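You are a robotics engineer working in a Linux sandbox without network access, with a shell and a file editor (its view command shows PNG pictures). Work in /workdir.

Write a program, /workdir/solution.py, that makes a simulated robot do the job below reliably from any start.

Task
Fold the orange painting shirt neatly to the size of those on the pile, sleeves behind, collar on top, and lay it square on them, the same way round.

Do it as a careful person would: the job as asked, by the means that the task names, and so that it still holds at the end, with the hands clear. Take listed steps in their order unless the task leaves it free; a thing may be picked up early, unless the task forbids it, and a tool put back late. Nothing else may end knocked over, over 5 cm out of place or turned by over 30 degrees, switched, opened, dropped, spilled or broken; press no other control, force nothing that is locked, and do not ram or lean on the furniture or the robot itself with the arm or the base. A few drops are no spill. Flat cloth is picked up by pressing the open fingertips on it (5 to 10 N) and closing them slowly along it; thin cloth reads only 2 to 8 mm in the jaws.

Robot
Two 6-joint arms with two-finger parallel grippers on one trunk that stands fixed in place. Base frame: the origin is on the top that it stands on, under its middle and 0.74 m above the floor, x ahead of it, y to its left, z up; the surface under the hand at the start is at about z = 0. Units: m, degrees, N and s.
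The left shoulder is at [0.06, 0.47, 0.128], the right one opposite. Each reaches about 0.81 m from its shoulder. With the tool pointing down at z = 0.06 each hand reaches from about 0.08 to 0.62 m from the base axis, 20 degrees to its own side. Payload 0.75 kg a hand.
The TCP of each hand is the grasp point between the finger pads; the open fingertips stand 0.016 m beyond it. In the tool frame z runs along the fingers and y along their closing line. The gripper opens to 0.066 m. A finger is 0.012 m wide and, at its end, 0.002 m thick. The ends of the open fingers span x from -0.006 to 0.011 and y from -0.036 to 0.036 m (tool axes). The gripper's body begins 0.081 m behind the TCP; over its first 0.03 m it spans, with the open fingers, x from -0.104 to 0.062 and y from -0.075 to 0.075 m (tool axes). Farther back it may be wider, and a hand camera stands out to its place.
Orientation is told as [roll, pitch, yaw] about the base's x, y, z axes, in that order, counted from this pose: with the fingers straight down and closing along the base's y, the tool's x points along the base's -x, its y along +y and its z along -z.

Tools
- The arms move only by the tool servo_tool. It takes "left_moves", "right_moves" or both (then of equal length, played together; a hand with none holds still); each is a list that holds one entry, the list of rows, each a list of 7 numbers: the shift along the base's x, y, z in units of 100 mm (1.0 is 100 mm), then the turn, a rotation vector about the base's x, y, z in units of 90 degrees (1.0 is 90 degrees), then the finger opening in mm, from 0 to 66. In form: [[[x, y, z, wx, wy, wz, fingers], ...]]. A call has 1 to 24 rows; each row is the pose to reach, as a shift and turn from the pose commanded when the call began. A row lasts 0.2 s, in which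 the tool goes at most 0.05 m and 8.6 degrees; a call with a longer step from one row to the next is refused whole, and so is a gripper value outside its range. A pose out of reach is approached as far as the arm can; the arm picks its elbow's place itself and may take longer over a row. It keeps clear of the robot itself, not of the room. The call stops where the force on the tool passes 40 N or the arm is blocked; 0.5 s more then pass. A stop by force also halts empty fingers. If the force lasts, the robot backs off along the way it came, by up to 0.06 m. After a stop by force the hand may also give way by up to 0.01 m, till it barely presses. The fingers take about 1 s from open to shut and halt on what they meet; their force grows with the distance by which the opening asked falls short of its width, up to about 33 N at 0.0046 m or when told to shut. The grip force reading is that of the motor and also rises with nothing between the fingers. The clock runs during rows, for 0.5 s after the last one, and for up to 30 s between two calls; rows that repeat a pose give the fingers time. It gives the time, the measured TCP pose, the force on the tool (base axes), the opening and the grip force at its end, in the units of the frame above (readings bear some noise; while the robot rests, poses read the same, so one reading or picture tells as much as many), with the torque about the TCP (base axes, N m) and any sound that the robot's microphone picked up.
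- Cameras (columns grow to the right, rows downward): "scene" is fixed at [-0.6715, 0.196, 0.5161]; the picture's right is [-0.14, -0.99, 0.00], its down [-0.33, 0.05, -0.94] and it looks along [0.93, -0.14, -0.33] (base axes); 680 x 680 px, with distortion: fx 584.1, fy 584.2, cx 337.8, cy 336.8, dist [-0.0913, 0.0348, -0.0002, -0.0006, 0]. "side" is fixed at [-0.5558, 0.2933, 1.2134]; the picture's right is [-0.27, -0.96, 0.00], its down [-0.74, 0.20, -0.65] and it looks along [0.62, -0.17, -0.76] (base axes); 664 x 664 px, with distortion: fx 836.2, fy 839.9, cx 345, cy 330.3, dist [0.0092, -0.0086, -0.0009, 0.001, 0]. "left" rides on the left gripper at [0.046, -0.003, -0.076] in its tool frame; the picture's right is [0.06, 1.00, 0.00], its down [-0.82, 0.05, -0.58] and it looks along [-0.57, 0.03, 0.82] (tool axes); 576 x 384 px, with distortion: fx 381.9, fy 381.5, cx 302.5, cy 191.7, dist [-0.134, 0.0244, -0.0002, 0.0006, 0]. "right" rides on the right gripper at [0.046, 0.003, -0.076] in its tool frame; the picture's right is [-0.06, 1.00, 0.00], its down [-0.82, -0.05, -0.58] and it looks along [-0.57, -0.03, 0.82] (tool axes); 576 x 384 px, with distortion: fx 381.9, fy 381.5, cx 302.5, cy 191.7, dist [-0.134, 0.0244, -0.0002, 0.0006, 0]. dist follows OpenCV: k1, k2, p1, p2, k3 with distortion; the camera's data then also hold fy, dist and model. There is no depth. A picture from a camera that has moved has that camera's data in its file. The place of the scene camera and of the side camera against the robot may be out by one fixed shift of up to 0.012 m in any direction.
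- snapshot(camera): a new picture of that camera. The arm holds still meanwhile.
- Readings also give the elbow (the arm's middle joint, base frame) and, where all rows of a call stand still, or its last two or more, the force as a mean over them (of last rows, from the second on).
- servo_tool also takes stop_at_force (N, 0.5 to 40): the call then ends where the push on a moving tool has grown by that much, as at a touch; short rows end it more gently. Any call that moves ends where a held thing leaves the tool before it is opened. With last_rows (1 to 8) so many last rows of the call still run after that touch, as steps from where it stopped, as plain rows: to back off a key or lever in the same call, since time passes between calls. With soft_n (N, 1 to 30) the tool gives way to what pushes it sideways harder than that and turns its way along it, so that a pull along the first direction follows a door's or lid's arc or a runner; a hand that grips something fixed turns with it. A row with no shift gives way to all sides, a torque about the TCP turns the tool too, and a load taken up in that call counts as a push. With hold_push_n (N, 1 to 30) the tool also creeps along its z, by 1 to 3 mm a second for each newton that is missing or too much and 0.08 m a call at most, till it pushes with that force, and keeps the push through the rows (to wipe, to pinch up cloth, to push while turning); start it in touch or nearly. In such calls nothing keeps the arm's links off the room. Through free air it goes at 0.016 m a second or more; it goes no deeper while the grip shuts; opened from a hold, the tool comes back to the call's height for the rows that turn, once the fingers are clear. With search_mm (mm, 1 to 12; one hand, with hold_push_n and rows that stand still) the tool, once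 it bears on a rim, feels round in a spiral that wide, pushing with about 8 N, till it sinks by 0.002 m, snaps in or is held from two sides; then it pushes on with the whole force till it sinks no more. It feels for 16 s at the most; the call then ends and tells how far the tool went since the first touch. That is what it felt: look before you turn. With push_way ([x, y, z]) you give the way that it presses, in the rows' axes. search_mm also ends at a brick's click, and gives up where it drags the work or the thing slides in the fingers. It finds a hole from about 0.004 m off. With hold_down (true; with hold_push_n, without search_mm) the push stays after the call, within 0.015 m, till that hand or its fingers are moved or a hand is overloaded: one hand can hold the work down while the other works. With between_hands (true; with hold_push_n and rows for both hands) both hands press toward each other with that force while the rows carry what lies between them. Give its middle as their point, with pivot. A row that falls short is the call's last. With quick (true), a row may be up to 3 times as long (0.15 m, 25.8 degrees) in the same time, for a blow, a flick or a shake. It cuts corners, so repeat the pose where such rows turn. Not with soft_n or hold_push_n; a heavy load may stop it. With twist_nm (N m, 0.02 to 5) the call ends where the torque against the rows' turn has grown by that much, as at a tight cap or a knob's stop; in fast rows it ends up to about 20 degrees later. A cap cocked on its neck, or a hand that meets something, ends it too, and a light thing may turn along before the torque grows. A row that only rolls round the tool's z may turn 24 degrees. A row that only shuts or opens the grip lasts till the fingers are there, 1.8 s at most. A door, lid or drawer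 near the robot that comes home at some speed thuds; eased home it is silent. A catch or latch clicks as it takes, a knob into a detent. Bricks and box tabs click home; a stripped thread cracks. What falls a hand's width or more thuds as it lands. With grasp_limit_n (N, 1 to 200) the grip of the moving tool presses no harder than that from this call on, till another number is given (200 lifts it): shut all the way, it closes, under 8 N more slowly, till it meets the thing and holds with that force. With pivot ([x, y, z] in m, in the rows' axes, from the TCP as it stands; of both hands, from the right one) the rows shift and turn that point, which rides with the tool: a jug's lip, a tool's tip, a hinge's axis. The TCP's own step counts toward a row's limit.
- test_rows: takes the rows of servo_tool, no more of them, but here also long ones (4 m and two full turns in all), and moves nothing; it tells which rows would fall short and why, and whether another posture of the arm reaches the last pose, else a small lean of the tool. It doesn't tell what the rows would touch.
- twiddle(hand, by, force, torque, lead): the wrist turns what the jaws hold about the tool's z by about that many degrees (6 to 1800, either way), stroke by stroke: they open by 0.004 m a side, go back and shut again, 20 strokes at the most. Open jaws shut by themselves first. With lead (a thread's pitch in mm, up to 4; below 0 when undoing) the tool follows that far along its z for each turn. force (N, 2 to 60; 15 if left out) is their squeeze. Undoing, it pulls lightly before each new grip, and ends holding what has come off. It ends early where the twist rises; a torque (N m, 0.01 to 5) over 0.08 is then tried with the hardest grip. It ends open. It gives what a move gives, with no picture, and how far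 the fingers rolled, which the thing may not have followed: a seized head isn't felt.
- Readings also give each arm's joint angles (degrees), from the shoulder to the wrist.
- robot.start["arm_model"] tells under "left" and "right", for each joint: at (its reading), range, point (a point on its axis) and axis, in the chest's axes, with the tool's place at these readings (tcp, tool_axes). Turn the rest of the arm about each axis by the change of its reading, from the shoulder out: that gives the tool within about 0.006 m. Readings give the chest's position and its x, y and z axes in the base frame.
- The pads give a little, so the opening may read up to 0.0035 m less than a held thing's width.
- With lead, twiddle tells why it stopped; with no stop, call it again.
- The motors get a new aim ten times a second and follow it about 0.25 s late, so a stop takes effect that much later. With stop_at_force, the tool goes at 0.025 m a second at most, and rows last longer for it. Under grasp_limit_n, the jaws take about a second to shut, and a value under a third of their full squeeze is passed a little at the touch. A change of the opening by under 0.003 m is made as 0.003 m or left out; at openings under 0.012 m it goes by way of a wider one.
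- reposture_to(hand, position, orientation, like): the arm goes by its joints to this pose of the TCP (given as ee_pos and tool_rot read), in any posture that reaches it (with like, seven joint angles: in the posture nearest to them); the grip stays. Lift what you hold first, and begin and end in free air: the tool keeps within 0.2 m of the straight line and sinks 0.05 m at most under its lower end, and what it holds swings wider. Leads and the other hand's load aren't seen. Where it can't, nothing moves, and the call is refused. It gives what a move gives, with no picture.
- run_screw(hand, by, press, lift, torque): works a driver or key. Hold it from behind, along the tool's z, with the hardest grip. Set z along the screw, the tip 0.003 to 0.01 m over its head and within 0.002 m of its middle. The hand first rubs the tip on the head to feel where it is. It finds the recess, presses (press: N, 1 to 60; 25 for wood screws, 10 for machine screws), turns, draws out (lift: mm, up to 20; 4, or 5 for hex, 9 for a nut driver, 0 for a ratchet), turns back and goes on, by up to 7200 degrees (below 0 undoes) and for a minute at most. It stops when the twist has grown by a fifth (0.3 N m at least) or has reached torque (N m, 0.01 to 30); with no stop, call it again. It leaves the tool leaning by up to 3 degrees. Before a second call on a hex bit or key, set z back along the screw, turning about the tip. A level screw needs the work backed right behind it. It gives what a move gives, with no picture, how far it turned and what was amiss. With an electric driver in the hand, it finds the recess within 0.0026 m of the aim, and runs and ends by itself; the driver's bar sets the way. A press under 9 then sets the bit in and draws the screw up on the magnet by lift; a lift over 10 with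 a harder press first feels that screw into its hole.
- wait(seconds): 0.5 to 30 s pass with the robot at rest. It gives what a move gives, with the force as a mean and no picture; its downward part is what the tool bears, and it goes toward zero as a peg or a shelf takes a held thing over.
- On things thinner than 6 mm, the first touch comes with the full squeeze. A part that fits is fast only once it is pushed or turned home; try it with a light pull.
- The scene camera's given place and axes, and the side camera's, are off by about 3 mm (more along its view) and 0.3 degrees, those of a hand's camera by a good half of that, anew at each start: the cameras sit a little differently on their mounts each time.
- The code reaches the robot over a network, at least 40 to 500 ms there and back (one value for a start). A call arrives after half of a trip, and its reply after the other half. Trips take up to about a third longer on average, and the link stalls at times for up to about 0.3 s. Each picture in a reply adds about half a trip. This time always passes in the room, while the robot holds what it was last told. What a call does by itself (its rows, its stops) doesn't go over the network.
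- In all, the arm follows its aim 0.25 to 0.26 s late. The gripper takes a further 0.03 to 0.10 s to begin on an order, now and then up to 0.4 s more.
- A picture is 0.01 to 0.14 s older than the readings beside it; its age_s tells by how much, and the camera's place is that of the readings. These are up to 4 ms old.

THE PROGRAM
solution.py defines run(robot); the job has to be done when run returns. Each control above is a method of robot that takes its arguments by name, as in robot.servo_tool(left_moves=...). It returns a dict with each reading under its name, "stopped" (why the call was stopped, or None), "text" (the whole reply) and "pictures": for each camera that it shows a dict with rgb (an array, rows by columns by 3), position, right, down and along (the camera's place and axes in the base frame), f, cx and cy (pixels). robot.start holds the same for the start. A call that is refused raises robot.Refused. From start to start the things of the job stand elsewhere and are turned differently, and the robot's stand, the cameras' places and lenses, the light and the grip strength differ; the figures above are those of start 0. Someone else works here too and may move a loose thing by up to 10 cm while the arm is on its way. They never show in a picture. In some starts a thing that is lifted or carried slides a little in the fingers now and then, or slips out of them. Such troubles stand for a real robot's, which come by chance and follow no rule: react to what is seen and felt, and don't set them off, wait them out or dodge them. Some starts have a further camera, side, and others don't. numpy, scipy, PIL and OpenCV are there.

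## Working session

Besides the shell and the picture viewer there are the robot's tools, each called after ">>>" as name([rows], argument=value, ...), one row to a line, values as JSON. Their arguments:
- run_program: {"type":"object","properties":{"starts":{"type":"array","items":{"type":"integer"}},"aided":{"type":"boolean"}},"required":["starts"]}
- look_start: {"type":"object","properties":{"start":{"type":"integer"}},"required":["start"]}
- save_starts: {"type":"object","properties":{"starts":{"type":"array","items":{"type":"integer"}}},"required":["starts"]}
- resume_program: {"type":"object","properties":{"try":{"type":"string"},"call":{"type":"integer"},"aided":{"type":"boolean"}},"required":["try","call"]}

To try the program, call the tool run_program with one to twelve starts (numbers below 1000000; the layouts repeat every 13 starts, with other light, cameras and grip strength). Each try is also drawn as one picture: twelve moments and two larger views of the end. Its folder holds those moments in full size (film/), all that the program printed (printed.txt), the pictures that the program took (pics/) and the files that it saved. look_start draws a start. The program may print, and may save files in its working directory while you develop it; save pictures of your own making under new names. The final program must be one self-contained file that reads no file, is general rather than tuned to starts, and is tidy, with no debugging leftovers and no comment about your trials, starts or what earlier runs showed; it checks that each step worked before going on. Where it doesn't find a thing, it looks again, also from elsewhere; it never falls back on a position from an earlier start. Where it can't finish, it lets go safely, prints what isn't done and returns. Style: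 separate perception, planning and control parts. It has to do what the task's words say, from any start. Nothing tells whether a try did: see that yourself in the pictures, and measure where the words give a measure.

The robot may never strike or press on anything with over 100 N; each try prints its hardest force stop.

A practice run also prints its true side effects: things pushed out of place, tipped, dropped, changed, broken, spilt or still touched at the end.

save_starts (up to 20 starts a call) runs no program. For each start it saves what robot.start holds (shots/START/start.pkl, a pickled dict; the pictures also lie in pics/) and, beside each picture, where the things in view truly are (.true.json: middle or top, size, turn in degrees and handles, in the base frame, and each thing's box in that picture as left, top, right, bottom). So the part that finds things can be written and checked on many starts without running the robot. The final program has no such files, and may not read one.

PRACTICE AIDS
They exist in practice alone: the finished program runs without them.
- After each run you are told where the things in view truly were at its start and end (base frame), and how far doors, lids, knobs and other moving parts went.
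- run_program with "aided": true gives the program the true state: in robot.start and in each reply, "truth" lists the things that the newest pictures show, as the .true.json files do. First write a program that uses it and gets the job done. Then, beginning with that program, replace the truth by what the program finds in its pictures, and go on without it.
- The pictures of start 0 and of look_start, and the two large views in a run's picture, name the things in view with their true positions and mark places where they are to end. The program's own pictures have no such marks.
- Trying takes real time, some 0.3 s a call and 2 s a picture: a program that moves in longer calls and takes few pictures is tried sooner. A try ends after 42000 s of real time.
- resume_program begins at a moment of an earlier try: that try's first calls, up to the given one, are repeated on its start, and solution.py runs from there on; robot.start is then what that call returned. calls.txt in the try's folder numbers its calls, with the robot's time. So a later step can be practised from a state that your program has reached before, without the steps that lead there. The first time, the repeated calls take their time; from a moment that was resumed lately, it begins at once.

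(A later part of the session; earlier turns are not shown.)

```bash
cd /workdir && ls -la . src dev && wc -l src/* && cat src/00_geometry.py
```

```text
.:
total 144
drwxr-xr-x 10 agent agent   4096 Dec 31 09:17 .
drwxr-xr-x 22 root  root    4096 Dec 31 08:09 ..
drwxr-xr-x  2 agent agent   4096 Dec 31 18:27 __pycache__
drwxr-xr-x  2 agent agent   4096 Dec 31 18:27 dev
drwxr-xr-x  2 agent agent   4096 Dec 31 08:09 pics
drwxr-xr-x 50 agent agent   4096 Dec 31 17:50 runs
drwxr-xr-x 35 agent agent   4096 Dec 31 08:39 shots
-rw-r--r--  1 agent agent 101819 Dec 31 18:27 solution.py
drwxr-xr-x  2 agent agent   4096 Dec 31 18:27 src
drwxr-xr-x  3 agent agent   4096 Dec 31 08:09 start0
drwxr-xr-x  2 agent agent   4096 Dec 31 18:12 v

dev:
total 668
drwxr-xr-x  2 agent agent   4096 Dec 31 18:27 .
drwxr-xr-x 10 agent agent   4096 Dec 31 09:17 ..
-rw-r--r--  1 agent agent   4064 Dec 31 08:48 base0.py
-rwxr-xr-x  1 agent agent    219 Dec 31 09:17 build.sh
-rw-r--r--  1 agent agent 450849 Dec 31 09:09 cal1.pkl
-rw-r--r--  1 agent agent   2587 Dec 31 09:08 cal1.py
-rw-r--r--  1 agent agent   1730 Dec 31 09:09 cal2.py
-rw-r--r--  1 agent agent   2752 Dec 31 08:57 e1.py
-rw-r--r--  1 agent agent    275 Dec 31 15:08 ed.py
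-rw-r--r--  1 agent agent   6035 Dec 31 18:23 fake.py
-rwxr-xr-x  1 agent agent    204 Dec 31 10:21 fakeall.sh
-rw-r--r--  1 agent agent   1146 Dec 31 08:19 geo.py
-rw-r--r--  1 agent agent  10582 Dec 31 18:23 hooks.py
-rw-r--r--  1 agent agent   1724 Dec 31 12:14 ld.py
-rw-r--r--  1 agent agent 101808 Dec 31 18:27 lib.py
-rw-r--r--  1 agent agent    809 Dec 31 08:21 mont.py
-rwxr-xr-x  1 agent agent     90 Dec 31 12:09 py
-rwxr-xr-x  1 agent agent    283 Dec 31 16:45 rs.sh
-rw-r--r--  1 agent agent   2282 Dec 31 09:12 sag.py
-rw-r--r--  1 agent agent    406 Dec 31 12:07 seq.py
-rwxr-xr-x  1 agent agent    362 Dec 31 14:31 sum.sh
-rw-r--r--  1 agent agent   2561 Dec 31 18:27 t_reach.py
-rwxr-xr-x  1 agent agent    353 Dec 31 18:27 tr.sh
-rw-r--r--  1 agent agent   3534 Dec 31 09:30 x1.py
-rw-r--r--  1 agent agent   4005 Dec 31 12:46 x2.py
-rw-r--r--  1 agent agent   2996 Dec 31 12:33 x3.py
-rw-r--r--  1 agent agent   2332 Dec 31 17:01 x4.py
-rw-r--r--  1 agent agent   4070 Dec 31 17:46 x5.py
-rw-r--r--  1 agent agent     11 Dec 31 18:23 x6.py
-rw-r--r--  1 agent agent   1891 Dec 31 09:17 x_common.py

src:
total 112
drwxr-xr-x  2 agent agent  4096 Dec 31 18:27 .
drwxr-xr-x 10 agent agent  4096 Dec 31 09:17 ..
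-rw-r--r--  1 agent agent  8048 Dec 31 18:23 00_geometry.py
-rw-r--r--  1 agent agent  7206 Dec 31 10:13 10_seeing.py
-rw-r--r--  1 agent agent  5971 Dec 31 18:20 12_bench.py
-rw-r--r--  1 agent agent 14932 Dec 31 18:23 14_shirt.py
-rw-r--r--  1 agent agent 12705 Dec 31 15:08 20_reach.py
-rw-r--r--  1 agent agent 15261 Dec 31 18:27 25_moves.py
-rw-r--r--  1 agent agent  5996 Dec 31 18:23 27_folds.py
-rw-r--r--  1 agent agent  9842 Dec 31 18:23 30_control.py
-rw-r--r--  1 agent agent 11265 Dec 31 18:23 40_job.py
  205 src/00_geometry.py
  174 src/10_seeing.py
  124 src/12_bench.py
  276 src/14_shirt.py
  242 src/20_reach.py
  268 src/25_moves.py
   99 src/27_folds.py
  189 src/30_control.py
  227 src/40_job.py
 1804 total
"""Spread out a crumpled T-shirt, fold it like those on the pile and lay it on them."""
import contextlib
import copy
import itertools

import cv2
import numpy as np
from scipy import ndimage
from scipy.optimize import least_squares
from scipy.spatial import cKDTree
from scipy.spatial.transform import Rotation

# ======================================================================================
# Geometry: the arms and the cameras (metres and radians, base frame)
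# ======================================================================================

HANDS = ("left", "right")
OTHER = {"left": "right", "right": "left"}
SIDE = {"left": 1.0, "right": -1.0}
SHOULDER = {hand: np.array([0.06, 0.47 * SIDE[hand], 0.1279]) for hand in HANDS}
UPPER_ARM, FOREARM, TOOL_LENGTH = 0.30594, 0.3, 0.1998
ELBOW_CRANK = np.radians(11.31)
# The wrist is kept bent one way, so that no path crosses its singular, straight posture.
JOINT_MIN = np.radians([-60, -98, 22, -160, 12, -167])
JOINT_MAX = np.radians([150, 67, 168, 160, 121, 167])
TOOL_DOWN = np.diag([-1.0, 1.0, -1.0])
FINGERTIP = 0.016
MAST_FOOT, ARM_FOOT = 0.052, 0.108
# Balls (x, y, z, radius in the tool frame) that cover the gripper.
GRIPPER_BALLS = np.array([
    [0, 0, -0.01, 0.015], [0, 0, -0.05, 0.03], [0, 0.055, -0.097, 0.028], [0, -0.055, -0.097, 0.028],
    [-0.078, 0, -0.11, 0.038], [0.044, 0, -0.088, 0.022], [0, 0, -0.14, 0.042], [0, 0, -0.2, 0.042]])
BALL_RADII = np.r_[GRIPPER_BALLS[:, 3], 0.035, 0.035, 0.035, 0.05]
UP = np.array([0.0, 0.0, 1.0])


class Trouble(Exception):
    """A step could not be done."""


def norm(v):
    return np.linalg.norm(v, axis=-1)


def unit(v):
    return v / np.maximum(norm(v), 1e-9)[..., None]


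def heading(angle):
    return np.stack([np.cos(angle), np.sin(angle)], -1)


def bearing(v):
    return np.arctan2(v[..., 1], v[..., 0])


def across(v):
    """The plane vector turned a quarter to the left."""
    return np.stack([-v[..., 1], v[..., 0]], -1)


def wrap(angle, period=2 * np.pi):
    return (angle + period / 2) % period - period / 2


def at_height(xy, z):
    x, y, z = np.broadcast_arrays(np.asarray(xy)[..., 0], np.asarray(xy)[..., 1], z)
    return np.stack([x, y, z], -1).astype(float)


class Frame:
    """A place and a heading on the table, or an array of such."""

    def __init__(self, origin, angle):
        self.origin, self.angle = np.asarray(origin, float), np.asarray(angle, float)
        self.ahead = heading(self.angle)

    def turned(self, local):
        local = np.asarray(local, float)
        return local[..., :1] * self.ahead + local[..., 1:] * across(self.ahead)

    def to_table(self, local):
        return self.origin + self.turned(local)

    def to_local(self, xy):
        x, y = np.moveaxis(xy - self.origin, -1, 0)
        cos, sin = np.moveaxis(self.ahead, -1, 0)
        return np.stack([x * cos + y * sin, y * cos - x * sin], -1)

    def beyond(self, xy):
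        """How far points lie ahead of the line that runs across the heading."""
        return self.to_local(xy)[..., 0]

    def mirror(self, xy):
        return xy - 2 * self.beyond(xy)[..., None] * self.ahead


def turn(axis, angle):
    """Rotation matrices about a coordinate axis (0, 1 or 2)."""
    angle = np.asarray(angle, float)
    i, j = (axis + 1) % 3, (axis + 2) % 3
    matrix = np.zeros(angle.shape + (3, 3))
    matrix[..., axis, axis] = 1
    matrix[..., i, i] = matrix[..., j, j] = np.cos(angle)
    matrix[..., j, i] = np.sin(angle)
    matrix[..., i, j] = -np.sin(angle)
    return matrix


def turn_between(start, end):
    return Rotation.from_matrix(end @ np.swapaxes(start, -1, -2)).as_rotvec()


def arm_chain(hand, q):
    """Elbow, TCP and tool axes at the joint angles q."""
    sense = -SIDE[hand]
    swing = turn(2, sense * q[..., 0])
    elbow = SHOULDER[hand] + UPPER_ARM * (swing @ turn(1, q[..., 1] + ELBOW_CRANK))[..., 2]
    forearm = swing @ turn(1, q[..., 1] + q[..., 2])
    axes = forearm @ turn(2, sense * q[..., 3]) @ turn(1, q[..., 4]) @ turn(2, sense * q[..., 5])
    return elbow, elbow + FOREARM * forearm[..., 2] + TOOL_LENGTH * axes[..., 2], axes


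def tool_pose(hand, q):
    return arm_chain(hand, q)[1:]


def joints_for(hand, tcp, axes):
    """Joint angles for tool poses, and whether the arm can take them."""
    sense = -SIDE[hand]
    wrist = tcp - TOOL_LENGTH * axes[..., 2] - SHOULDER[hand]
    span = np.maximum(norm(wrist), 1e-3)
    bend = np.arccos(np.clip((span ** 2 - UPPER_ARM ** 2 - FOREARM ** 2) / (2 * UPPER_ARM * FOREARM), -1, 1))
    rise = np.arccos(np.clip((span ** 2 + UPPER_ARM ** 2 - FOREARM ** 2) / (2 * UPPER_ARM * span), -1, 1))
    upper = np.arctan2(norm(wrist[..., :2]), wrist[..., 2]) - rise
    swing = bearing(wrist)
    rest = np.swapaxes(turn(2, swing) @ turn(1, upper + bend), -1, -2) @ axes
    q = np.stack([sense * swing, upper - ELBOW_CRANK, bend + ELBOW_CRANK,
                  sense * np.arctan2(rest[..., 1, 2], rest[..., 0, 2]),
                  np.arccos(np.clip(rest[..., 2, 2], -1, 1)),
                  sense * np.arctan2(rest[..., 2, 1], -rest[..., 2, 0])], -1)
    return q, np.all((q > JOINT_MIN) & (q < JOINT_MAX), -1)


def tool_axes(yaw, lean):
    """Fingers that close level, across the heading yaw, and point down, tilted toward it by lean."""
    return turn(2, yaw) @ turn(1, np.pi - np.asarray(lean))


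def arm_balls(hand, q):
    """Centres of the balls that cover the gripper and the forearm."""
    elbow, tcp, axes = arm_chain(hand, q)
    gripper = tcp[..., None, :] + GRIPPER_BALLS[:, :3] @ np.swapaxes(axes, -1, -2)
    wrist = gripper[..., -1:, :]
    forearm = wrist + (elbow[..., None, :] - wrist) * np.array([0.22, 0.45, 0.7, 1.0])[:, None]
    return np.concatenate([gripper, forearm], -2)


def gap_between_arms(left_q, right_q):
    left, right = arm_balls("left", left_q), arm_balls("right", right_q)
    gaps = norm(left[..., :, None, :] - right[..., None, :, :]) - BALL_RADII[:, None] - BALL_RADII
    return gaps.min((-1, -2))


class View:
    """A picture with the place and the lens of its camera."""

    def __init__(self, picture):
        self.rgb = np.ascontiguousarray(picture["rgb"], np.uint8)
        self.position = np.asarray(picture["position"], float)
        self.axes = np.column_stack([picture["right"], picture["down"], picture["along"]])
        self.focal = np.array([picture["f"], picture.get("fy", picture["f"])])
        self.centre = np.array([picture["cx"], picture["cy"]])
        self.distortion = np.asarray(picture.get("dist", np.zeros(5)), float)
        self.hand = self.joints = self.mount = None

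    def ride_on(self, hand, joints):
        """Tie the camera to a hand whose joints read so."""
        tcp, axes = tool_pose(hand, joints)
        self.hand, self.joints = hand, joints
        self.mount = axes.T @ (self.position - tcp), axes.T @ self.axes

    def correct(self, errors):
        """Move the camera to where it is with these errors of six joints and of its mount's turn."""
        tcp, axes = tool_pose(self.hand, self.joints + errors[:6])
        self.position = tcp + axes @ self.mount[0]
        self.axes = axes @ cv2.Rodrigues(errors[6:9].copy())[0] @ self.mount[1]

    def project(self, points):
        local = (points - self.position) @ self.axes
        depth = np.maximum(local[..., 2], 1e-3)
        x, y = local[..., 0] / depth, local[..., 1] / depth
        k1, k2, p1, p2, k3 = self.distortion
        r2 = x * x + y * y
        gain = 1 + r2 * (k1 + r2 * (k2 + r2 * k3))
        bent = np.stack([x * gain + 2 * p1 * x * y + p2 * (r2 + 2 * x * x),
                         y * gain + 2 * p2 * x * y + p1 * (r2 + 2 * y * y)], -1)
        return np.where((r2 < 1.6)[..., None], bent * self.focal + self.centre, -1e4)

    def sample(self, points, image=None):
        """The picture (or an image of its size) at a grid of points; black where they are out of view."""
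        pixels = self.project(points).astype(np.float32)
        return cv2.remap(self.rgb if image is None else image, pixels, None, cv2.INTER_LINEAR)
```

```bash
cd /workdir && cat src/20_reach.py src/25_moves.py
```

```text
# ======================================================================================
# Planning: postures and paths of the arms
# ======================================================================================

PARKED = np.radians([25, -42, 100, 0, 105, 0])
YAWS = np.radians(np.arange(-180, 180, 10))
LEANS = np.radians(np.arange(-110, 111, 5))
TIP = np.array([0.002, 0.0, FINGERTIP])
EASY_SPAN = 0.58


class Room:
    """What the arms must keep clear of: the mast, their own bases, the table and the walls."""

    def __init__(self, wall_behind=-0.2, wall_ahead=0.56):
        self.wall_ahead, self.wall_behind = wall_ahead, wall_behind

    def gap(self, hand, q):
        balls = arm_balls(hand, q)
        x, y, z = np.moveaxis(balls, -1, 0)
        mast = np.hypot(x + 0.3 * np.clip(z - 0.08, 0, 0.5) - 0.07 * (z > 0.58), y)
        mast = mast - np.interp(z - BALL_RADII, [0.04, 0.1, 0.52, 0.6], [MAST_FOOT, 0.048, 0.04, 0.07])
        base = np.hypot(x - SHOULDER[hand][0], y - SHOULDER[hand][1])
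        base = np.where(z < 0.2, base - ARM_FOOT - 0.007, 1)
        table = np.where(np.arange(len(BALL_RADII)) < 2, 1, z - 0.015)
        walls = np.minimum(self.wall_ahead - x, x - self.wall_behind) - 0.01
        return (np.minimum(np.minimum(mast, base), np.minimum(table, walls)) - BALL_RADII).min(-1)


def camera_postures(view, places, along, room):
    """Postures that put the hand's camera at such places, looking along such ways; with its places and axes."""
    right = unit(np.cross(along, [1.0, 0, 0]))
    spins = turn(2, np.radians(np.arange(0, 360, 20)))
    cameras = (np.stack([right, np.cross(along, right), along], -1)[:, None] @ spins).reshape(-1, 3, 3)
    places = np.repeat(places, len(spins), 0)
    axes = cameras @ view.mount[1].T
    q, possible = joints_for(view.hand, places - axes @ view.mount[0], axes)
    possible &= (np.abs(q[:, 3]) < np.radians(60)) & (q[:, 4] > np.radians(25))
    possible[possible] = room.gap(view.hand, q[possible]) > 0.025
    return q[possible], places[possible], cameras[possible]


def calibration_postures(view, flower, room, seed):
    """Postures on the hand's own side that look at the print from all round, in the order of the wrist's roll."""
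    side = SIDE[view.hand]
    places = lattice([0.1, -0.1, 0.22], [0.45, 0.45, 0.57], 0.05).reshape(-1, 3) * [1, side, 1]
    q, places, _ = camera_postures(view, places, unit(flower - places), room)
    own_side = (side * arm_balls(view.hand, q)[..., 1] - BALL_RADII).min(-1) > 0.03
    easy = (q[:, 0] > np.radians(-40)) & (q[:, 0] < np.radians(100)) & (q[:, 2] < np.radians(145))
    steepness = np.where(own_side & easy, unit(places - flower)[:, 2], 0)
    q = q[steepness > min(0.55, 0.8 * steepness.max())]
    scaled = q * [2, 2, 1.5, 1.5, 1.5, 0.7]
    chosen = [np.random.default_rng(seed).integers(len(q))]
    while len(chosen) < 8:
        chosen.append(np.argmax(norm(scaled[:, None] - scaled[chosen]).min(1)))
    return sorted(q[chosen], key=lambda posture: posture[5])


class Lookouts:
    """The postures from which a hand's camera looks down on the table while the other arm is parked."""

    def __init__(self, view, room):
        self.view, self.clear = copy.copy(view), clear_of_fingers(view)
        spots = lattice([0.04, -0.07], [0.46, 0.42], 0.07).reshape(-1, 2) * [1, SIDE[view.hand]]
        places = np.vstack([at_height(spots, height) for height in (0.44, 0.56)])
        ways = unit(at_height(np.vstack([[0, 0], 0.35 * heading(np.arange(6) * np.pi / 3)]), -1))
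        q, places, axes = camera_postures(
            view, np.repeat(places, len(ways), 0), np.tile(ways, (len(places), 1)), room)
        pair = {view.hand: q, OTHER[view.hand]: PARKED}
        free = gap_between_arms(pair["left"], pair["right"]) > 0.08
        self.q, self.view.position, self.view.axes = q[free], places[free, None], axes[free]

    def best(self, points, now, used):
        """The posture that sees most of the points most steeply and is unlike those used, with its worth."""
        columns, rows = np.moveaxis(self.view.project(points).astype(int), -1, 0)
        seen = self.clear[rows.clip(0, self.clear.shape[0] - 1), columns.clip(0, self.clear.shape[1] - 1)] > 0
        steepness = unit(self.view.position - points)[..., 2]
        worth = (seen * np.where(steepness > 0.81, steepness, 0.3 * steepness)).mean(1)
        worth -= 0.01 * np.abs(self.q - now).max(1)
        for posture in used:
            worth -= np.abs(self.q - posture).max(1) < 0.3
        return worth.max(), self.q[np.argmax(worth)]


def joint_ramp(start, end):
    """Rows, by hand, that go straight in the joints at the pace of free moves."""
    count = 1
    for hand in HANDS:
        tcp, axes = tool_pose(hand, np.linspace(start[hand], end[hand], 13))
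        count = max(count, 12 * norm(np.diff(tcp, axis=0)).max() / 0.085,
                    12 * norm(turn_between(axes[:-1], axes[1:])).max() / np.radians(21))
    return {hand: np.linspace(start[hand], end[hand], int(np.ceil(count)) + 1)[1:] for hand in HANDS}


def free_route(start, goal, room, fixed=()):
    """Rows from one pair of postures to another that keep clear of everything; fixed hands stay put."""
    def margins(postures):
        gaps = [gap_between_arms(postures["left"], postures["right"]) - 0.03]
        for hand, q in postures.items():
            gaps += [room.gap(hand, q) - 0.015, arm_balls(hand, q)[..., 2] - BALL_RADII - 0.09]
        return np.array([np.min(gap) for gap in gaps])

    def drawn_back(hand, share, amount):
        q = start[hand] + share * (goal[hand] - start[hand])
        swing = 0.5 * (np.minimum(q[0], PARKED[0]) - q[0])
        return q if hand in fixed else q + amount * np.r_[swing, (PARKED - q)[1:5], 0]

    start, goal = ({hand: postures[hand] for hand in HANDS} for postures in (start, goal))
    allowed = np.minimum(np.minimum(margins(start), margins(goal)) - 0.004, 0)
    detours = [[]]
    for shares in ((0.5,), (0.15, 0.85), (0, 1)):
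        for amounts in sorted(itertools.product((0, 0.3, 0.6, 1), repeat=2), key=sum)[1:]:
            detours.append([{hand: drawn_back(hand, share, amount) for hand, amount in zip(HANDS, amounts)}
                            for share in shares])
    best, least = None, 0.012
    for detour in detours:
        stations = [start] + detour + [goal]
        ramps = [joint_ramp(a, b) for a, b in zip(stations, stations[1:])]
        rows = {hand: np.concatenate([ramp[hand] for ramp in ramps]) for hand in HANDS}
        lack = (allowed - margins(rows)).max()
        if lack <= 0:
            return rows
        if lack < least:
            best, least = rows, lack
    if best is None:
        raise Trouble("no free way for the arms")
    return best


class Stroke:
    """A path of one hand's fingertips, from rows of x, y, z, the tool's yaw and how firmly that is to be kept.

    The slants (plane vectors, radians) tell which way the tool tilts from straight down. After the row of a pinch
    it also swings outward as far as the reach asks.
    """

    def __init__(self, hand, rows, pinch=-np.inf, slants=(0, 0)):
        self.points, self.yaw, self.firmness = rows[:, :3], rows[:, 3], rows[:, 4]
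        reach, tool = self.points - SHOULDER[hand], TOOL_LENGTH + FINGERTIP
        outward = unit(reach[:, :2])
        kink = np.arccos(np.clip((norm(reach) ** 2 + tool ** 2 - EASY_SPAN ** 2) / (2 * tool * norm(reach)), -1, 0.9))
        swing = np.clip(np.arccos(-unit(reach)[:, 2]) - kink - (outward * slants).sum(-1), 0, 1.3)
        swing *= np.clip((np.arange(len(rows)) - pinch) / 4, 0, 1)
        self.tilts = Rotation.from_rotvec(at_height(-across(slants + swing[:, None] * outward), 0)).as_matrix()

    def axes(self, index, twist, lean):
        return self.tilts[index] @ tool_axes(self.yaw[index] + twist, lean)


def tcp_at(tips, axes):
    """Where the TCP is when the lower edge of the fingertips is at these points."""
    return tips - axes @ TIP + 0.007 * np.abs(axes[..., 2:, 0]) * UP


def posture_costs(hand, stroke, room, other):
    """For each point of a stroke and each way to hold the tool: how awkward that is (inf if impossible).

    other is the other arm's track of joint angles, or its stroke if that is yet to be planned, or None.
    """
    axes = stroke.axes(np.arange(len(stroke.points))[:, None, None], YAWS[:, None], LEANS)
    q, possible = joints_for(hand, tcp_at(stroke.points[:, None, None], axes), axes)
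    cost = (8 * stroke.firmness[:, None] * wrap(YAWS, np.pi) ** 2)[..., None] + 0.5 * LEANS ** 2
    possible &= cost < 12
    gap = room.gap(hand, q[possible])
    index = np.nonzero(possible)[0]
    crowding = 0
    if isinstance(other, Stroke):
        way = (other.points - stroke.points)[index, None]
        beyond = ((arm_balls(hand, q[possible]) - stroke.points[index, None] - way / 2) * unit(way)).sum(-1)
        crowding = 40 * np.clip((beyond + BALL_RADII).max(-1) + 0.01, 0, 1)
    elif other is not None:
        pair = {hand: q[possible], OTHER[hand]: other[index]}
        gap = np.minimum(gap, gap_between_arms(pair["left"], pair["right"]) - 0.015)
    slack = np.minimum(q[possible] - JOINT_MIN, JOINT_MAX - q[possible]).min(-1)
    extra = np.full(cost.shape, np.inf)
    tight = crowding + 60 * np.clip(0.02 - gap, 0, 1) + 6 * np.clip(0.12 - slack, 0, 1) + 0.02 * q[possible, 5] ** 2
    extra[possible] = np.where(gap > 0, tight, np.inf)
    return cost + extra, q


def plan_stroke(hand, stroke, room, other=None, start_q=None):
    """Joint angles along a stroke, with the tool turned and leaned as little as the reach allows, and the cost."""
    costs, q = posture_costs(hand, stroke, room, other)
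    total = costs[0]
    if start_q is not None:
        apart = np.where(np.isfinite(total), np.abs(q[0] - start_q).max(-1), np.inf)
        total = np.where(apart <= apart.min(), total, np.inf)
    moves = list(itertools.product(range(-1, 2), range(-3, 4)))
    origins = []
    for cost, before, after in zip(costs[1:], q[..., 3::2], q[1:, ..., 3::2]):
        padded = np.pad(np.dstack([total, before]), ((0, 0), (3, 3), (0, 0)), constant_values=np.inf)
        options = np.array([np.roll(padded, move, (0, 1))[:, 3:-3] for move in moves])
        rolls = np.abs(options[..., 1:] - after).max(-1)
        options = np.where(rolls < 0.8, options[..., 0] + (np.square(moves) @ [0.12, 0.08])[:, None, None], np.inf)
        origins.append(options.argmin(0))
        total = options.min(0) + cost
    if not np.isfinite(total.min()):
        raise Trouble(f"the {hand} hand cannot follow the path")
    states = [np.array(np.unravel_index(total.argmin(), total.shape))]
    for origin in origins[::-1]:
        states.append(states[-1] - moves[origin[states[-1][0] % len(YAWS), states[-1][1]]])
    states = np.array(states[::-1])
    coarse = q[np.arange(len(states)), states[:, 0] % len(YAWS), states[:, 1]]
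    eased = ndimage.gaussian_filter1d(states.astype(float), 1.0, axis=0, mode="nearest")
    offsets = [YAWS[0], LEANS[0]] + eased * [YAWS[1] - YAWS[0], LEANS[1] - LEANS[0]]
    axes = stroke.axes(np.arange(len(states)), *offsets.T)
    fine, possible = joints_for(hand, tcp_at(stroke.points, axes), axes)
    possible &= np.abs(fine - coarse).max(-1) < 0.5
    return np.where(possible[:, None], fine, coarse), total.min() / len(states)


def plan_strokes(strokes, room, now=None):
    """Joint angles for strokes of equal length that are played together, and the cost.

    now holds the postures of hands that go on from where they are, or that stay there.
    """
    now = now or {}
    count = len(next(iter(strokes.values())).points)
    tracks = {hand: np.tile(q, (count, 1)) for hand, q in now.items() if hand not in strokes}
    farthest_first = sorted(strokes, key=lambda hand: -norm(strokes[hand].points - SHOULDER[hand]).max())
    total = 0
    for hand in farthest_first:
        other = tracks.get(OTHER[hand], strokes.get(OTHER[hand]))
        tracks[hand], cost = plan_stroke(hand, strokes[hand], room, other, now.get(hand))
        total += cost
    return {hand: tracks[hand] for hand in strokes}, total


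def waypoint(points, yaw, firmness):
    """The rows of all hands' strokes at one moment."""
    return np.column_stack([points, *np.broadcast_arrays(yaw, firmness, points[:, 0])[:2]])


def trace(waypoints):
    """Rows (moment by hand by column) that lead through the waypoints, all hands in step."""
    rows = [np.array(waypoints[:1])]
    for a, b in zip(waypoints, waypoints[1:]):
        count = max(norm((b - a)[:, :3]).max() / 0.041, np.abs(b - a)[:, 3].max() / np.radians(14), 1)
        rows.append(np.linspace(a, b, int(np.ceil(count)) + 1)[1:])
    return np.concatenate(rows)


# ======================================================================================
# Planning: spreading the shirt out
# ======================================================================================

HOVER, LOW = 0.075, 0.012
LONGEST_HANG, LAY_SWEEP = 0.51, 0.07
BITE = 0.028
SIDE_GRIPS = np.array([CUFF_TOP - [0.002, BITE / 2], HEM_CORNER + [0.016, -BITE / 2]])


class Move:
    """Joint tracks that come down on the first waypoint, pinch there, let go at the last and draw back.

    The fingers begin at the opening and let go by the parting; the wipe then brushes the pinched bit flat. Two hands
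    that work close together toe in (radians), which keeps their wrists apart. The outcome outlines where the cloth
    is to lie afterwards.
    """

    def __init__(self, room, hands, waypoints, outcome, opening=BITE + 0.004, parting=0.022, wipe=(0, 0), toe_in=0.0):
        def displaced(rows, shift, rise):
            return np.hstack([rows[:, :3] + at_height(shift, rise), rows[:, 3:]])

        first, last = waypoints[0], waypoints[-1]
        approach = trace([displaced(first, (0, 0), HOVER), displaced(first, (0, 0), 0.004)])
        carry = trace([first, displaced(first, (0, 0), LOW), *waypoints[1:]])[1:]
        wiping = [displaced(last, wipe, 0.003)] if np.any(wipe) else []
        rows = np.concatenate([approach, carry, trace([last, *wiping, displaced(last, wipe, HOVER)])[1:]])
        self.pinch, self.release, self.count = len(approach) - 1, len(approach) + len(carry) - 1, len(rows)
        self.opening, self.parting, self.outcome, self.ends = 1000 * opening, 1000 * parting, outcome, last[:, :2]
        slants = toe_in * unit((rows[:, ::-1] - rows)[..., :2])
        strokes = {hand: Stroke(hand, rows[:, i], self.pinch, slants[:, i]) for i, hand in enumerate(hands)}
        self.tracks, self.cost = plan_strokes(strokes, room, {hand: PARKED for hand in HANDS if hand not in hands})


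def first_possible(plan, options, most):
    """The plan for the first of the options that the arms can follow, or None."""
    for option in itertools.islice(options, most):
        try:
            return plan(*option)
        except Trouble:
            continue
    return None


def cheapest(plan, options):
    """The plan for that one of the options which suits the arms best."""
    moves = [move for move in (first_possible(plan, [option], 1) for option in options) if move]
    if not moves:
        raise Trouble("the arms cannot follow the path")
    return min(moves, key=lambda move: move.cost)


def awkwardness(hand, tips):
    """Roughly how far (m) places of the fingertips lie outside the hand's easy reach."""
    offset, height = tips[..., :2] - SHOULDER[hand][:2], tips[..., 2]
    radius = norm(offset)
    past_middle = np.clip(0.1 - SIDE[hand] * tips[..., 1], 0, 0.1) / 0.1
    return (np.maximum(np.hypot(radius, height - 0.08) - 0.66, 0) + np.maximum(0.21 + 0.2 * height - radius, 0)
            + past_middle * np.maximum(0.1 - 0.1 * height - 0.1 * SIDE[hand] * tips[..., 1] - tips[..., 0], 0))


def best_spots(bench, angles, body, marks, visits):
    """Frames on the table, the best first, in which a body of cloth lies free, its marks can be pinched and the
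    hands reach the places that they visit; all these are given in the frame."""
    origins = lattice([0.0, -0.14], [0.54, 0.5], 0.02).reshape(-1, 2) * [1, bench.side]
    origins, angles = np.repeat(origins, len(angles), 0), np.tile(angles, len(origins))
    frames = Frame(origins[:, None], angles[:, None])
    inside = [point for point in lattice(body.min(0) + 0.03, body.max(0), 0.06).reshape(-1, 2)
              if cv2.pointPolygonTest(np.float32(body), point, False) > 0]
    body, marks = frames.to_table(np.vstack([around(body, 0.05), inside])), frames.to_table(marks)
    intrusion = np.maximum(0.012 - bench.clearance(body), 0)
    cost = 4 * np.maximum(0.01 - bench.on_table(body), 0).mean(1)
    cost += 2 * np.maximum(0.04 - bench.pile.distance(body).min(1), 0)
    cost += 3 * intrusion.max(1) + 20 * intrusion[:, -len(inside):].max(1)
    cost += (2 * np.maximum(0.025 - bench.on_table(marks), 0) + np.maximum(0.045 - bench.clearance(marks), 0)).sum(1)
    for hand, places in visits.items():
        tips = at_height(frames.to_table(places[:, :2]), places[:, 2])
        cost += awkwardness(hand, tips).sum(1) + 0.1 * ((norm(tips - SHOULDER[hand]) - 0.45) ** 2).mean(1)
        cost += 8 * np.maximum(tips[..., 0].max(1) + 0.045 - bench.walls[1], 0)
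    while True:
        best = np.argmin(cost)
        yield Frame(origins[best], angles[best])
        cost[norm(origins - origins[best]) + 0.2 * np.abs(angles - angles[best]) < 0.05] = np.inf


def laying_path(ends, depths, way, sweep, floor=0.0):
    """Places (moment by hand) that lay hanging cloth down along a way, so that the hands end at these points.

    depths tells how much cloth hangs under each hand; its lower end is first swept along so that it trails.
    """
    depths = np.asarray(depths, float)
    stages = [(-0.03, sweep), (0.02, 0.8 * sweep), (0.4 * depths.min(), 0), (depths.min() - LOW, 0),
              (depths.max() - LOW, 0)]
    places = [at_height(ends - way * (np.maximum(depths - laid, 0) + lag + 0.008)[:, None],
                        floor + np.maximum(depths - laid, LOW)) for laid, lag in dict.fromkeys(stages)]
    places[0][:, :2] = places[1][:, :2] - 0.02 * way
    return np.array(places + [at_height(ends, floor + LOW)])


def lift_and_lay(starts, yaw, twist, laying, firmness, stages=((0.05, 0.3), (0.35, 0.7), (0.7, 0.95))):
    """Waypoints that lift cloth from the starts, turn it by the twist on the way and follow the laying path.

    The stages tell which shares of the way and of the rise are done together.
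    """
    tops = laying[0]
    middle, arms = starts.mean(0), (starts - starts.mean(0))[:, :2]
    waypoints = [waypoint(starts, yaw, 3)]
    for travel, rise in stages:
        tilt = rise * (tops[:, 2] - tops[:, 2].mean())
        spread = np.sqrt(np.maximum(norm(arms) ** 2 - tilt ** 2, 0))[:, None] * heading(bearing(arms) + travel * twist)
        centre = middle + np.array([travel, travel, rise]) * (tops.mean(0) - middle)
        waypoints.append(waypoint(centre + at_height(spread, tilt), yaw + travel * twist, firmness))
    return waypoints + [waypoint(places, yaw + twist, firmness) for places in laying]


def plan_one_handed_lay(bench, room, hand, grip, inward, floor=0.0):
    """One hand lifts the shirt at a grip and lays it down at full length, with that end toward the pile (inward) or
    away from it. The stacker cannot reach so far, and only brings it over."""
    length = LONGEST_HANG if hand == bench.folder else LONGEST_HANG / 2
    body = box([0.02 - length, -0.08], [0, 0.08])
    laying = laying_path(np.zeros((1, 2)), [length], np.array([1.0, 0]), 0.05, floor=0.008)
    visits = {OTHER[hand]: np.array([[0 if inward else 0.08 - length, 0, 0]]), hand: laying[[0, 2, -1], 0]}
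    angles = bench.side * np.radians(np.arange(70, 111, 10) - 180 * inward)
    spot = next(best_spots(bench, angles, body, np.array([[0, 0], [0.03 - length, 0]]), visits))
    waypoints = lift_and_lay(at_height(grip.origin[None], floor + 0.004), grip.angle, 0,
                             at_height(spot.to_table(laying[..., :2]), laying[..., 2]), 0)
    waypoints[0][:, 4] = 0.5
    return Move(room, [hand], waypoints, spot.to_table(body), opening=0.036, parting=0.04)


def plan_drawing_out(bench, room, sight, corners, inward):
    """Lay the shirt out by the first of these corners that a hand reaches."""
    return first_possible(lambda hand, corner: plan_one_handed_lay(bench, room, hand, sight.grip_at(corner), inward),
                          itertools.product((bench.folder, bench.stacker), corners[:4]), 8)


def plan_clearing(bench, room):
    """Take the shirt off the pile."""
    grip = Frame(bench.pile.frame.to_table([0.02, 0]), bench.pile.frame.angle)
    return plan_one_handed_lay(bench, room, bench.stacker, grip, False, bench.pile.height + 0.01)


def plan_two_handed_lay(bench, room, starts, ends, body, way, angles, marks):
    """Folder and stacker lift the cloth at the starts and lay it down where there is room. Their ends, the body of
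    the cloth, the way of laying it and the marks that are to be pinched next are given in the cloth's frame."""
    hands = [bench.folder, bench.stacker]
    laying = laying_path(ends, ends @ way - (body @ way).min(), way, LAY_SWEEP)
    visits = {hand: np.vstack([laying[[0, 2, -1], i], at_height(marks[i], 0)]) for i, hand in enumerate(hands)}
    yaw = bearing(starts[0] - starts[1])

    def plan(spot):
        places = at_height(spot.to_table(laying[..., :2]), laying[..., 2])
        before, after = wrap(np.array([yaw, bearing(places[-1, 0] - places[-1, 1])]) - bench.side * np.pi / 2)
        waypoints = lift_and_lay(at_height(starts, 0), yaw, after - before, places, 0.12)
        return Move(room, hands, waypoints, spot.to_table(body), parting=0.026, wipe=0.02 * spot.turned(way))

    return first_possible(plan, zip(best_spots(bench, angles, body, np.vstack(marks), visits)), 4)


def within_reach(bench, grips):
    """Whether the folder can take the first of two points while the stacker takes the second."""
    strain = max(awkwardness(hand, at_height(grip, 0)) for hand, grip in zip((bench.folder, bench.stacker), grips))
    return strain < 0.1 and bench.side * unit(grips[0] - grips[1])[1] > -0.35 and bench.on_table(grips).min() > 0.012


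def plan_stretching(bench, room, sight, head):
    """Both hands lift a drawn-out shirt by its head and its tail, so that it falls open, and lay it down away
    from the robot."""
    tails = sight.ranked_corners(lambda corners: norm(corners - head))
    heads = sight.ranked_corners(lambda corners: norm(corners - tails[0]) - 0.5 * norm(corners - head))
    options = [np.array([sight.grip_at(end).origin for end in (heads[0], tail)]) for tail in tails[:2]]
    options = [grips[np.argsort(-bench.side * grips[:, 1])] for grips in options if norm(grips[0] - grips[1]) > 0.33]

    def plan(grips):
        half = min(norm(grips[0] - grips[1]) + 0.02, 0.48) / 2
        ends = np.array([[half, 0], [-half, 0]])
        body = np.vstack([1.08 * ends, np.array([[0.12 - half, 0.3], [half - 0.12, 0.26]]) * [1, bench.side]])
        marks = [body[[2]] * 0.95, ends[[1]] - [0, 0.02 * bench.side]]
        return plan_two_handed_lay(bench, room, grips, ends, body, np.array([0, -bench.side]),
                                   bench.side * np.radians(np.arange(60, 98, 7.5)), marks)

    return next(filter(None, (plan(grips) for grips in options if within_reach(bench, grips))), None)


def side_grips(sight, lie, sign):
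    """Where to pinch the sleeve and the hem corner of one side of a spread shirt: on the table, and in the pattern.

    A sleeve that hangs over the table's rim is taken farther in.
    """
    def place(pattern_point):
        return lie.place(np.asarray(pattern_point) * [1, sign])

    grips, held = [], SIDE_GRIPS.copy()
    for i, (corner, outward, inward) in enumerate(((CUFF_TOP, [0, 1], [0.2, -1]), (HEM_CORNER, [-1, 1], [0, -1]))):
        expected = place(corner)
        if sight.bench.on_table(expected) < 0.006:
            line = held[i] + np.linspace(0, 0.1, 21)[:, None] * inward
            held[i] = line[np.argmax(np.minimum(sight.bench.on_table(place(line)), 0.02))]
            grips.append(place(held[i]))
            continue
        found = sight.corner_near(expected, unit(place(corner + outward) - expected))
        grip = found + place(held[i]) - expected
        grips.append(grip if read_map(sight.depth, grip) > 0.005 else sight.grip_at(found).origin)
    return np.array(grips), held


def plan_spreading(bench, room, grips, held=SIDE_GRIPS):
    """Both hands lift the shirt by the sleeve and the hem corner of one side and lay it flat toward the robot,
    with its collar away from the pile."""
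    if not within_reach(bench, grips):
        return None
    slack = max(norm(held[0] - held[1]) - norm(grips[0] - grips[1]) - 0.04, 0)
    ends = (held + [[0.018, -BITE / 2], [0.018 + slack, -BITE / 2]]) * [1, bench.side]
    marks = [np.vstack([CUFF_TOP * [[1, 0.95], [1, -0.95]], NAPE * 0.95]),
             np.vstack([HEM_CORNER * [[1, 0.9], [1, -0.9]], [[-0.01, 0.06], [-0.01, -0.06]]])]
    return plan_two_handed_lay(bench, room, grips, ends, PATTERN, np.array([0, bench.side]),
                               bench.side * np.radians(np.arange(70, 131, 5)), marks)


class Unfolding:
    """Chooses the moves that work a crumpled shirt open.

    Whatever the shirt hangs by, a corner of it comes lowest. Hung by that corner in turn and then stretched between
    both ends, it falls open so far that a sleeve and the hem corner of the same side show. By these it is laid flat.
    """

    def __init__(self, bench, room):
        self.bench, self.room = bench, room
        self.chance = np.random.default_rng(0)
        self.stage, self.released, self.relays = "opened", np.zeros((0, 2)), 0

    def offers(self, sight, lie):
        """Moves (or None where one is out of reach) with the stages that they lead to, the most promising first."""
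        bench, room = self.bench, self.room
        if lie.misfit(sight) < 0.022 and sight.share() > 0.8:
            near = np.sign(lie.frame.ahead[1])
            self.relays += not sight.shows_print()
            for sign in (-near, near) if sight.shows_print() or self.relays % 3 == 0 else (near, -near):
                yield "opened", plan_spreading(bench, room, *side_grips(sight, lie, sign))
        flanks = [flank for flank in find_flanks(sight)[:3] if flank.doubt < (0.04 if self.stage == "opened" else 0.028)]
        for flank in flanks:
            grips = np.array([sight.grip_at(corner).origin for corner in (flank.cuff, flank.hem)])
            if flank.doubt < flanks[0].doubt + 0.006:
                yield "opened", plan_spreading(bench, room, grips)
        if flanks:
            yield "hung by a corner", plan_drawing_out(bench, room, sight, [flanks[0].cuff], True)
        if self.stage == "hung by a corner":
            yield "opened", plan_stretching(bench, room, sight, self.released[0])
        if self.stage != "opened":
            tails = sight.ranked_corners(lambda corners: norm(corners - self.released[0]))
            inward = bench.side * (self.released[0] - tails[0])[1] > 0
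            yield "hung by a corner", plan_drawing_out(bench, room, sight, tails, inward)
        ajar = sight.share() > 0.45
        yield ("hung by a corner" if ajar else "hung",
               plan_drawing_out(bench, room, sight, sight.ranked_corners(self.freshness), ajar))

    def freshness(self, corners):
        """How far corners stick out; those just let go of count less, lest the same pleats be pinched again."""
        stale = (norm(corners[:, None] - self.released) < 0.07).any(1)
        return norm(corners - corners.mean(0)) - stale + self.chance.uniform(0, 0.05 * len(self.released), len(corners))

    def choose(self, sight, lie):
        return next(((stage, move) for stage, move in self.offers(sight, lie) if move), (self.stage, None))

    def note(self, stage, move):
        self.stage, self.released = stage, move.ends
```

```bash
cd /workdir && cat src/27_folds.py
```

```text
# ======================================================================================
# Planning: folding the shirt and stacking it
# ======================================================================================

WIPE = 0.03
TOE_IN = 0.2
CORNER_INSET = 0.024
# How far from its shoulder a hand can pinch with its fingers upright, and how far it can carry.
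PINCH_REACH, CARRY_REACH = 0.605, 0.775
# A folded shirt's upper and lower halves are together this long; the rest goes into its round crease.
BOTH_HALVES = 0.398


def side_fold(lie, sign, width):
    """The line about which one side is folded in. The strip tapers, so that its hem end hides under the chest."""
    ends = lie.place((np.array([[0, -0.007], [0.42, 0.003]]) + [0, width / 2 + FOLD_LOSS]) * [1, sign])
    return Frame(ends.mean(0), bearing(ends[1] - ends[0]) + sign * np.pi / 2)


def plan_side_fold(bench, room, sight, lie, sign, fold):
    """Both hands carry a sleeve and a hem corner over a fold line, low enough to leave the rest of the cloth lying."""
    grips, _ = side_grips(sight, lie, sign)
    reach, landing = fold.beyond(grips) - [0.009, 0.005], np.array([0.018, 0.014])
    arc = ((0, 0, 0, 3), (0.5, 0.5, 0.014, 1), (1, 0.8, 0.012, 1), (1.5, 0.5, landing + 0.004, 1), (2, 0, landing, 3))
    waypoints = [waypoint(at_height(grips - (travel * reach)[:, None] * fold.ahead, rise * reach + lift),
                          fold.angle + np.pi / 2, firmness) for travel, rise, lift, firmness in arc]
    outcome = np.where(fold.beyond(lie.place(PATTERN))[:, None] > 0, fold.origin, lie.place(PATTERN))
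    return Move(room, [bench.folder, bench.stacker], waypoints, outcome, wipe=-WIPE * fold.ahead)


def plan_lengthwise(room, strip, lanes, stages, outcome):
    """Both hands pinch an end of the strip in two lanes and go through stages (station, height), last hemward."""
    firmness = np.r_[3, np.ones(len(stages) - 2), 3]
    waypoints = [waypoint(at_height(strip.places(station, lanes), height), strip.frame.angle + np.pi / 2, firm)
                 for (station, height), firm in zip(stages, firmness)]
    return cheapest(lambda *hands: Move(room, hands, waypoints, strip.frame.to_table(outcome),
                                        wipe=-WIPE * strip.frame.ahead, toe_in=TOE_IN), itertools.permutations(HANDS))


def last_within(bench, strip, lanes, reach):
    """The farthest station of the strip at which the stacker has one of the lanes within this reach."""
    stations = np.arange(-0.1, 0.7, 0.002)
    spans = norm(strip.places(stations[:, None], lanes) - SHOULDER[bench.stacker][:2]).min(1)
    return stations[spans <= max(reach, spans.min())].max()


def plan_towing(bench, room, strip):
    """Draw the strip by its hem, over the pile if need be, until both hands can reach its shoulders."""
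    lanes = strip.lanes(0.02, CORNER_INSET)
    hem, shoulders = strip.limits(lanes)
    tow = max(shoulders.mean() - last_within(bench, strip, lanes, PINCH_REACH), 0.05)
    landing = bench.pile.height + 0.026 if bench.pile.distance(strip.places(-tow, lanes)).min() < 0.06 else LOW
    stages = [(hem + BITE / 2, 0), (hem + 0.03, 0.08), (hem + 0.05 - tow, 0.09), (hem + 0.02 - tow, landing)]
    return plan_lengthwise(room, strip, lanes, stages, strip.corners() - [tow, 0])


def plan_half_fold(bench, room, strip):
    """Draw the strip off the pile by its shoulders, then fold them over its hem, which brings the chest on top."""
    lanes = strip.lanes(strip.length - 0.05, CORNER_INSET)
    shoulders = strip.limits(lanes)[1]
    stations = np.arange(-0.1, strip.length, 0.005)
    crowded = bench.pile.distance(strip.places(stations[:, None], np.linspace(*lanes, 5))).min(1) < 0.03
    clear = stations[crowded].max(initial=stations[0]) + 0.055

    def plan(reach):
        travel, farthest = 2 * bench.pile.length - 0.098, last_within(bench, strip, lanes, reach)
        # Lifting the shoulders higher draws the strip on as well, where the reach runs out.
        gain = np.clip(clear + travel - farthest, 0, 0.025)
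        turn_back, height = min(clear + travel - gain, farthest), 0.12 + 2.4 * gain
        end = turn_back + gain - travel
        stages = [(shoulders - BITE / 2, 0), (shoulders + 0.03, 0.06), (turn_back, height), (turn_back, height),
                  (end + 0.185, 0.13), (end + 0.085, 0.12), (end, 0.03)]
        outcome = box([end - 0.055, -strip.width / 2], [end + 0.175, strip.width / 2])
        return plan_lengthwise(room, strip, lanes, stages, outcome)

    return first_possible(plan, zip(CARRY_REACH - np.arange(0, 0.08, 0.02)), 4)


def place_on_pile(pile, packet):
    """The frame in which the folded shirt lies square on the pile."""
    return Frame(pile.frame.to_table([(pile.length - packet.length) / 2 - pile.tail, 0]), pile.frame.angle)


def plan_carrying(bench, room, packet, source, target):
    """Both hands take the folded shirt by its sides, where they hold its hem too, from one frame to another."""
    hands = [bench.folder, bench.stacker]
    signs = np.sign(bench.side * bench.pile.frame.ahead[0]) * np.array([1, -1])
    station = min(BOTH_HALVES - packet.length - 0.022, packet.length - 0.06)
    held = np.column_stack([[station] * 2, signs * (packet.width / 2 - 0.02)])
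    grips, ends = source.to_table(held), target.to_table(held)
    floors = [(bench.pile.height + 0.004) * (bench.pile.distance(points.mean(0)) < 0) for points in (grips, ends)]
    laying = laying_path(ends, held[:, 0], target.ahead, 0.015, floors[1] + 0.012)
    before, after = wrap(bearing(np.array([grips[0] - grips[1], ends[0] - ends[1]])) - bench.side * np.pi / 2)
    waypoints = lift_and_lay(at_height(grips, floors[0] + 0.004), source.angle, after - before, laying, 0.5,
                             ((0.05, 0.4), (0.15, 0.9), (0.45, 1), (0.75, 1)))
    return Move(room, hands, waypoints, target.to_table(packet.corners()), opening=0.046, parting=0.026,
                wipe=0.02 * signs[:, None] * across(target.ahead), toe_in=TOE_IN)
```

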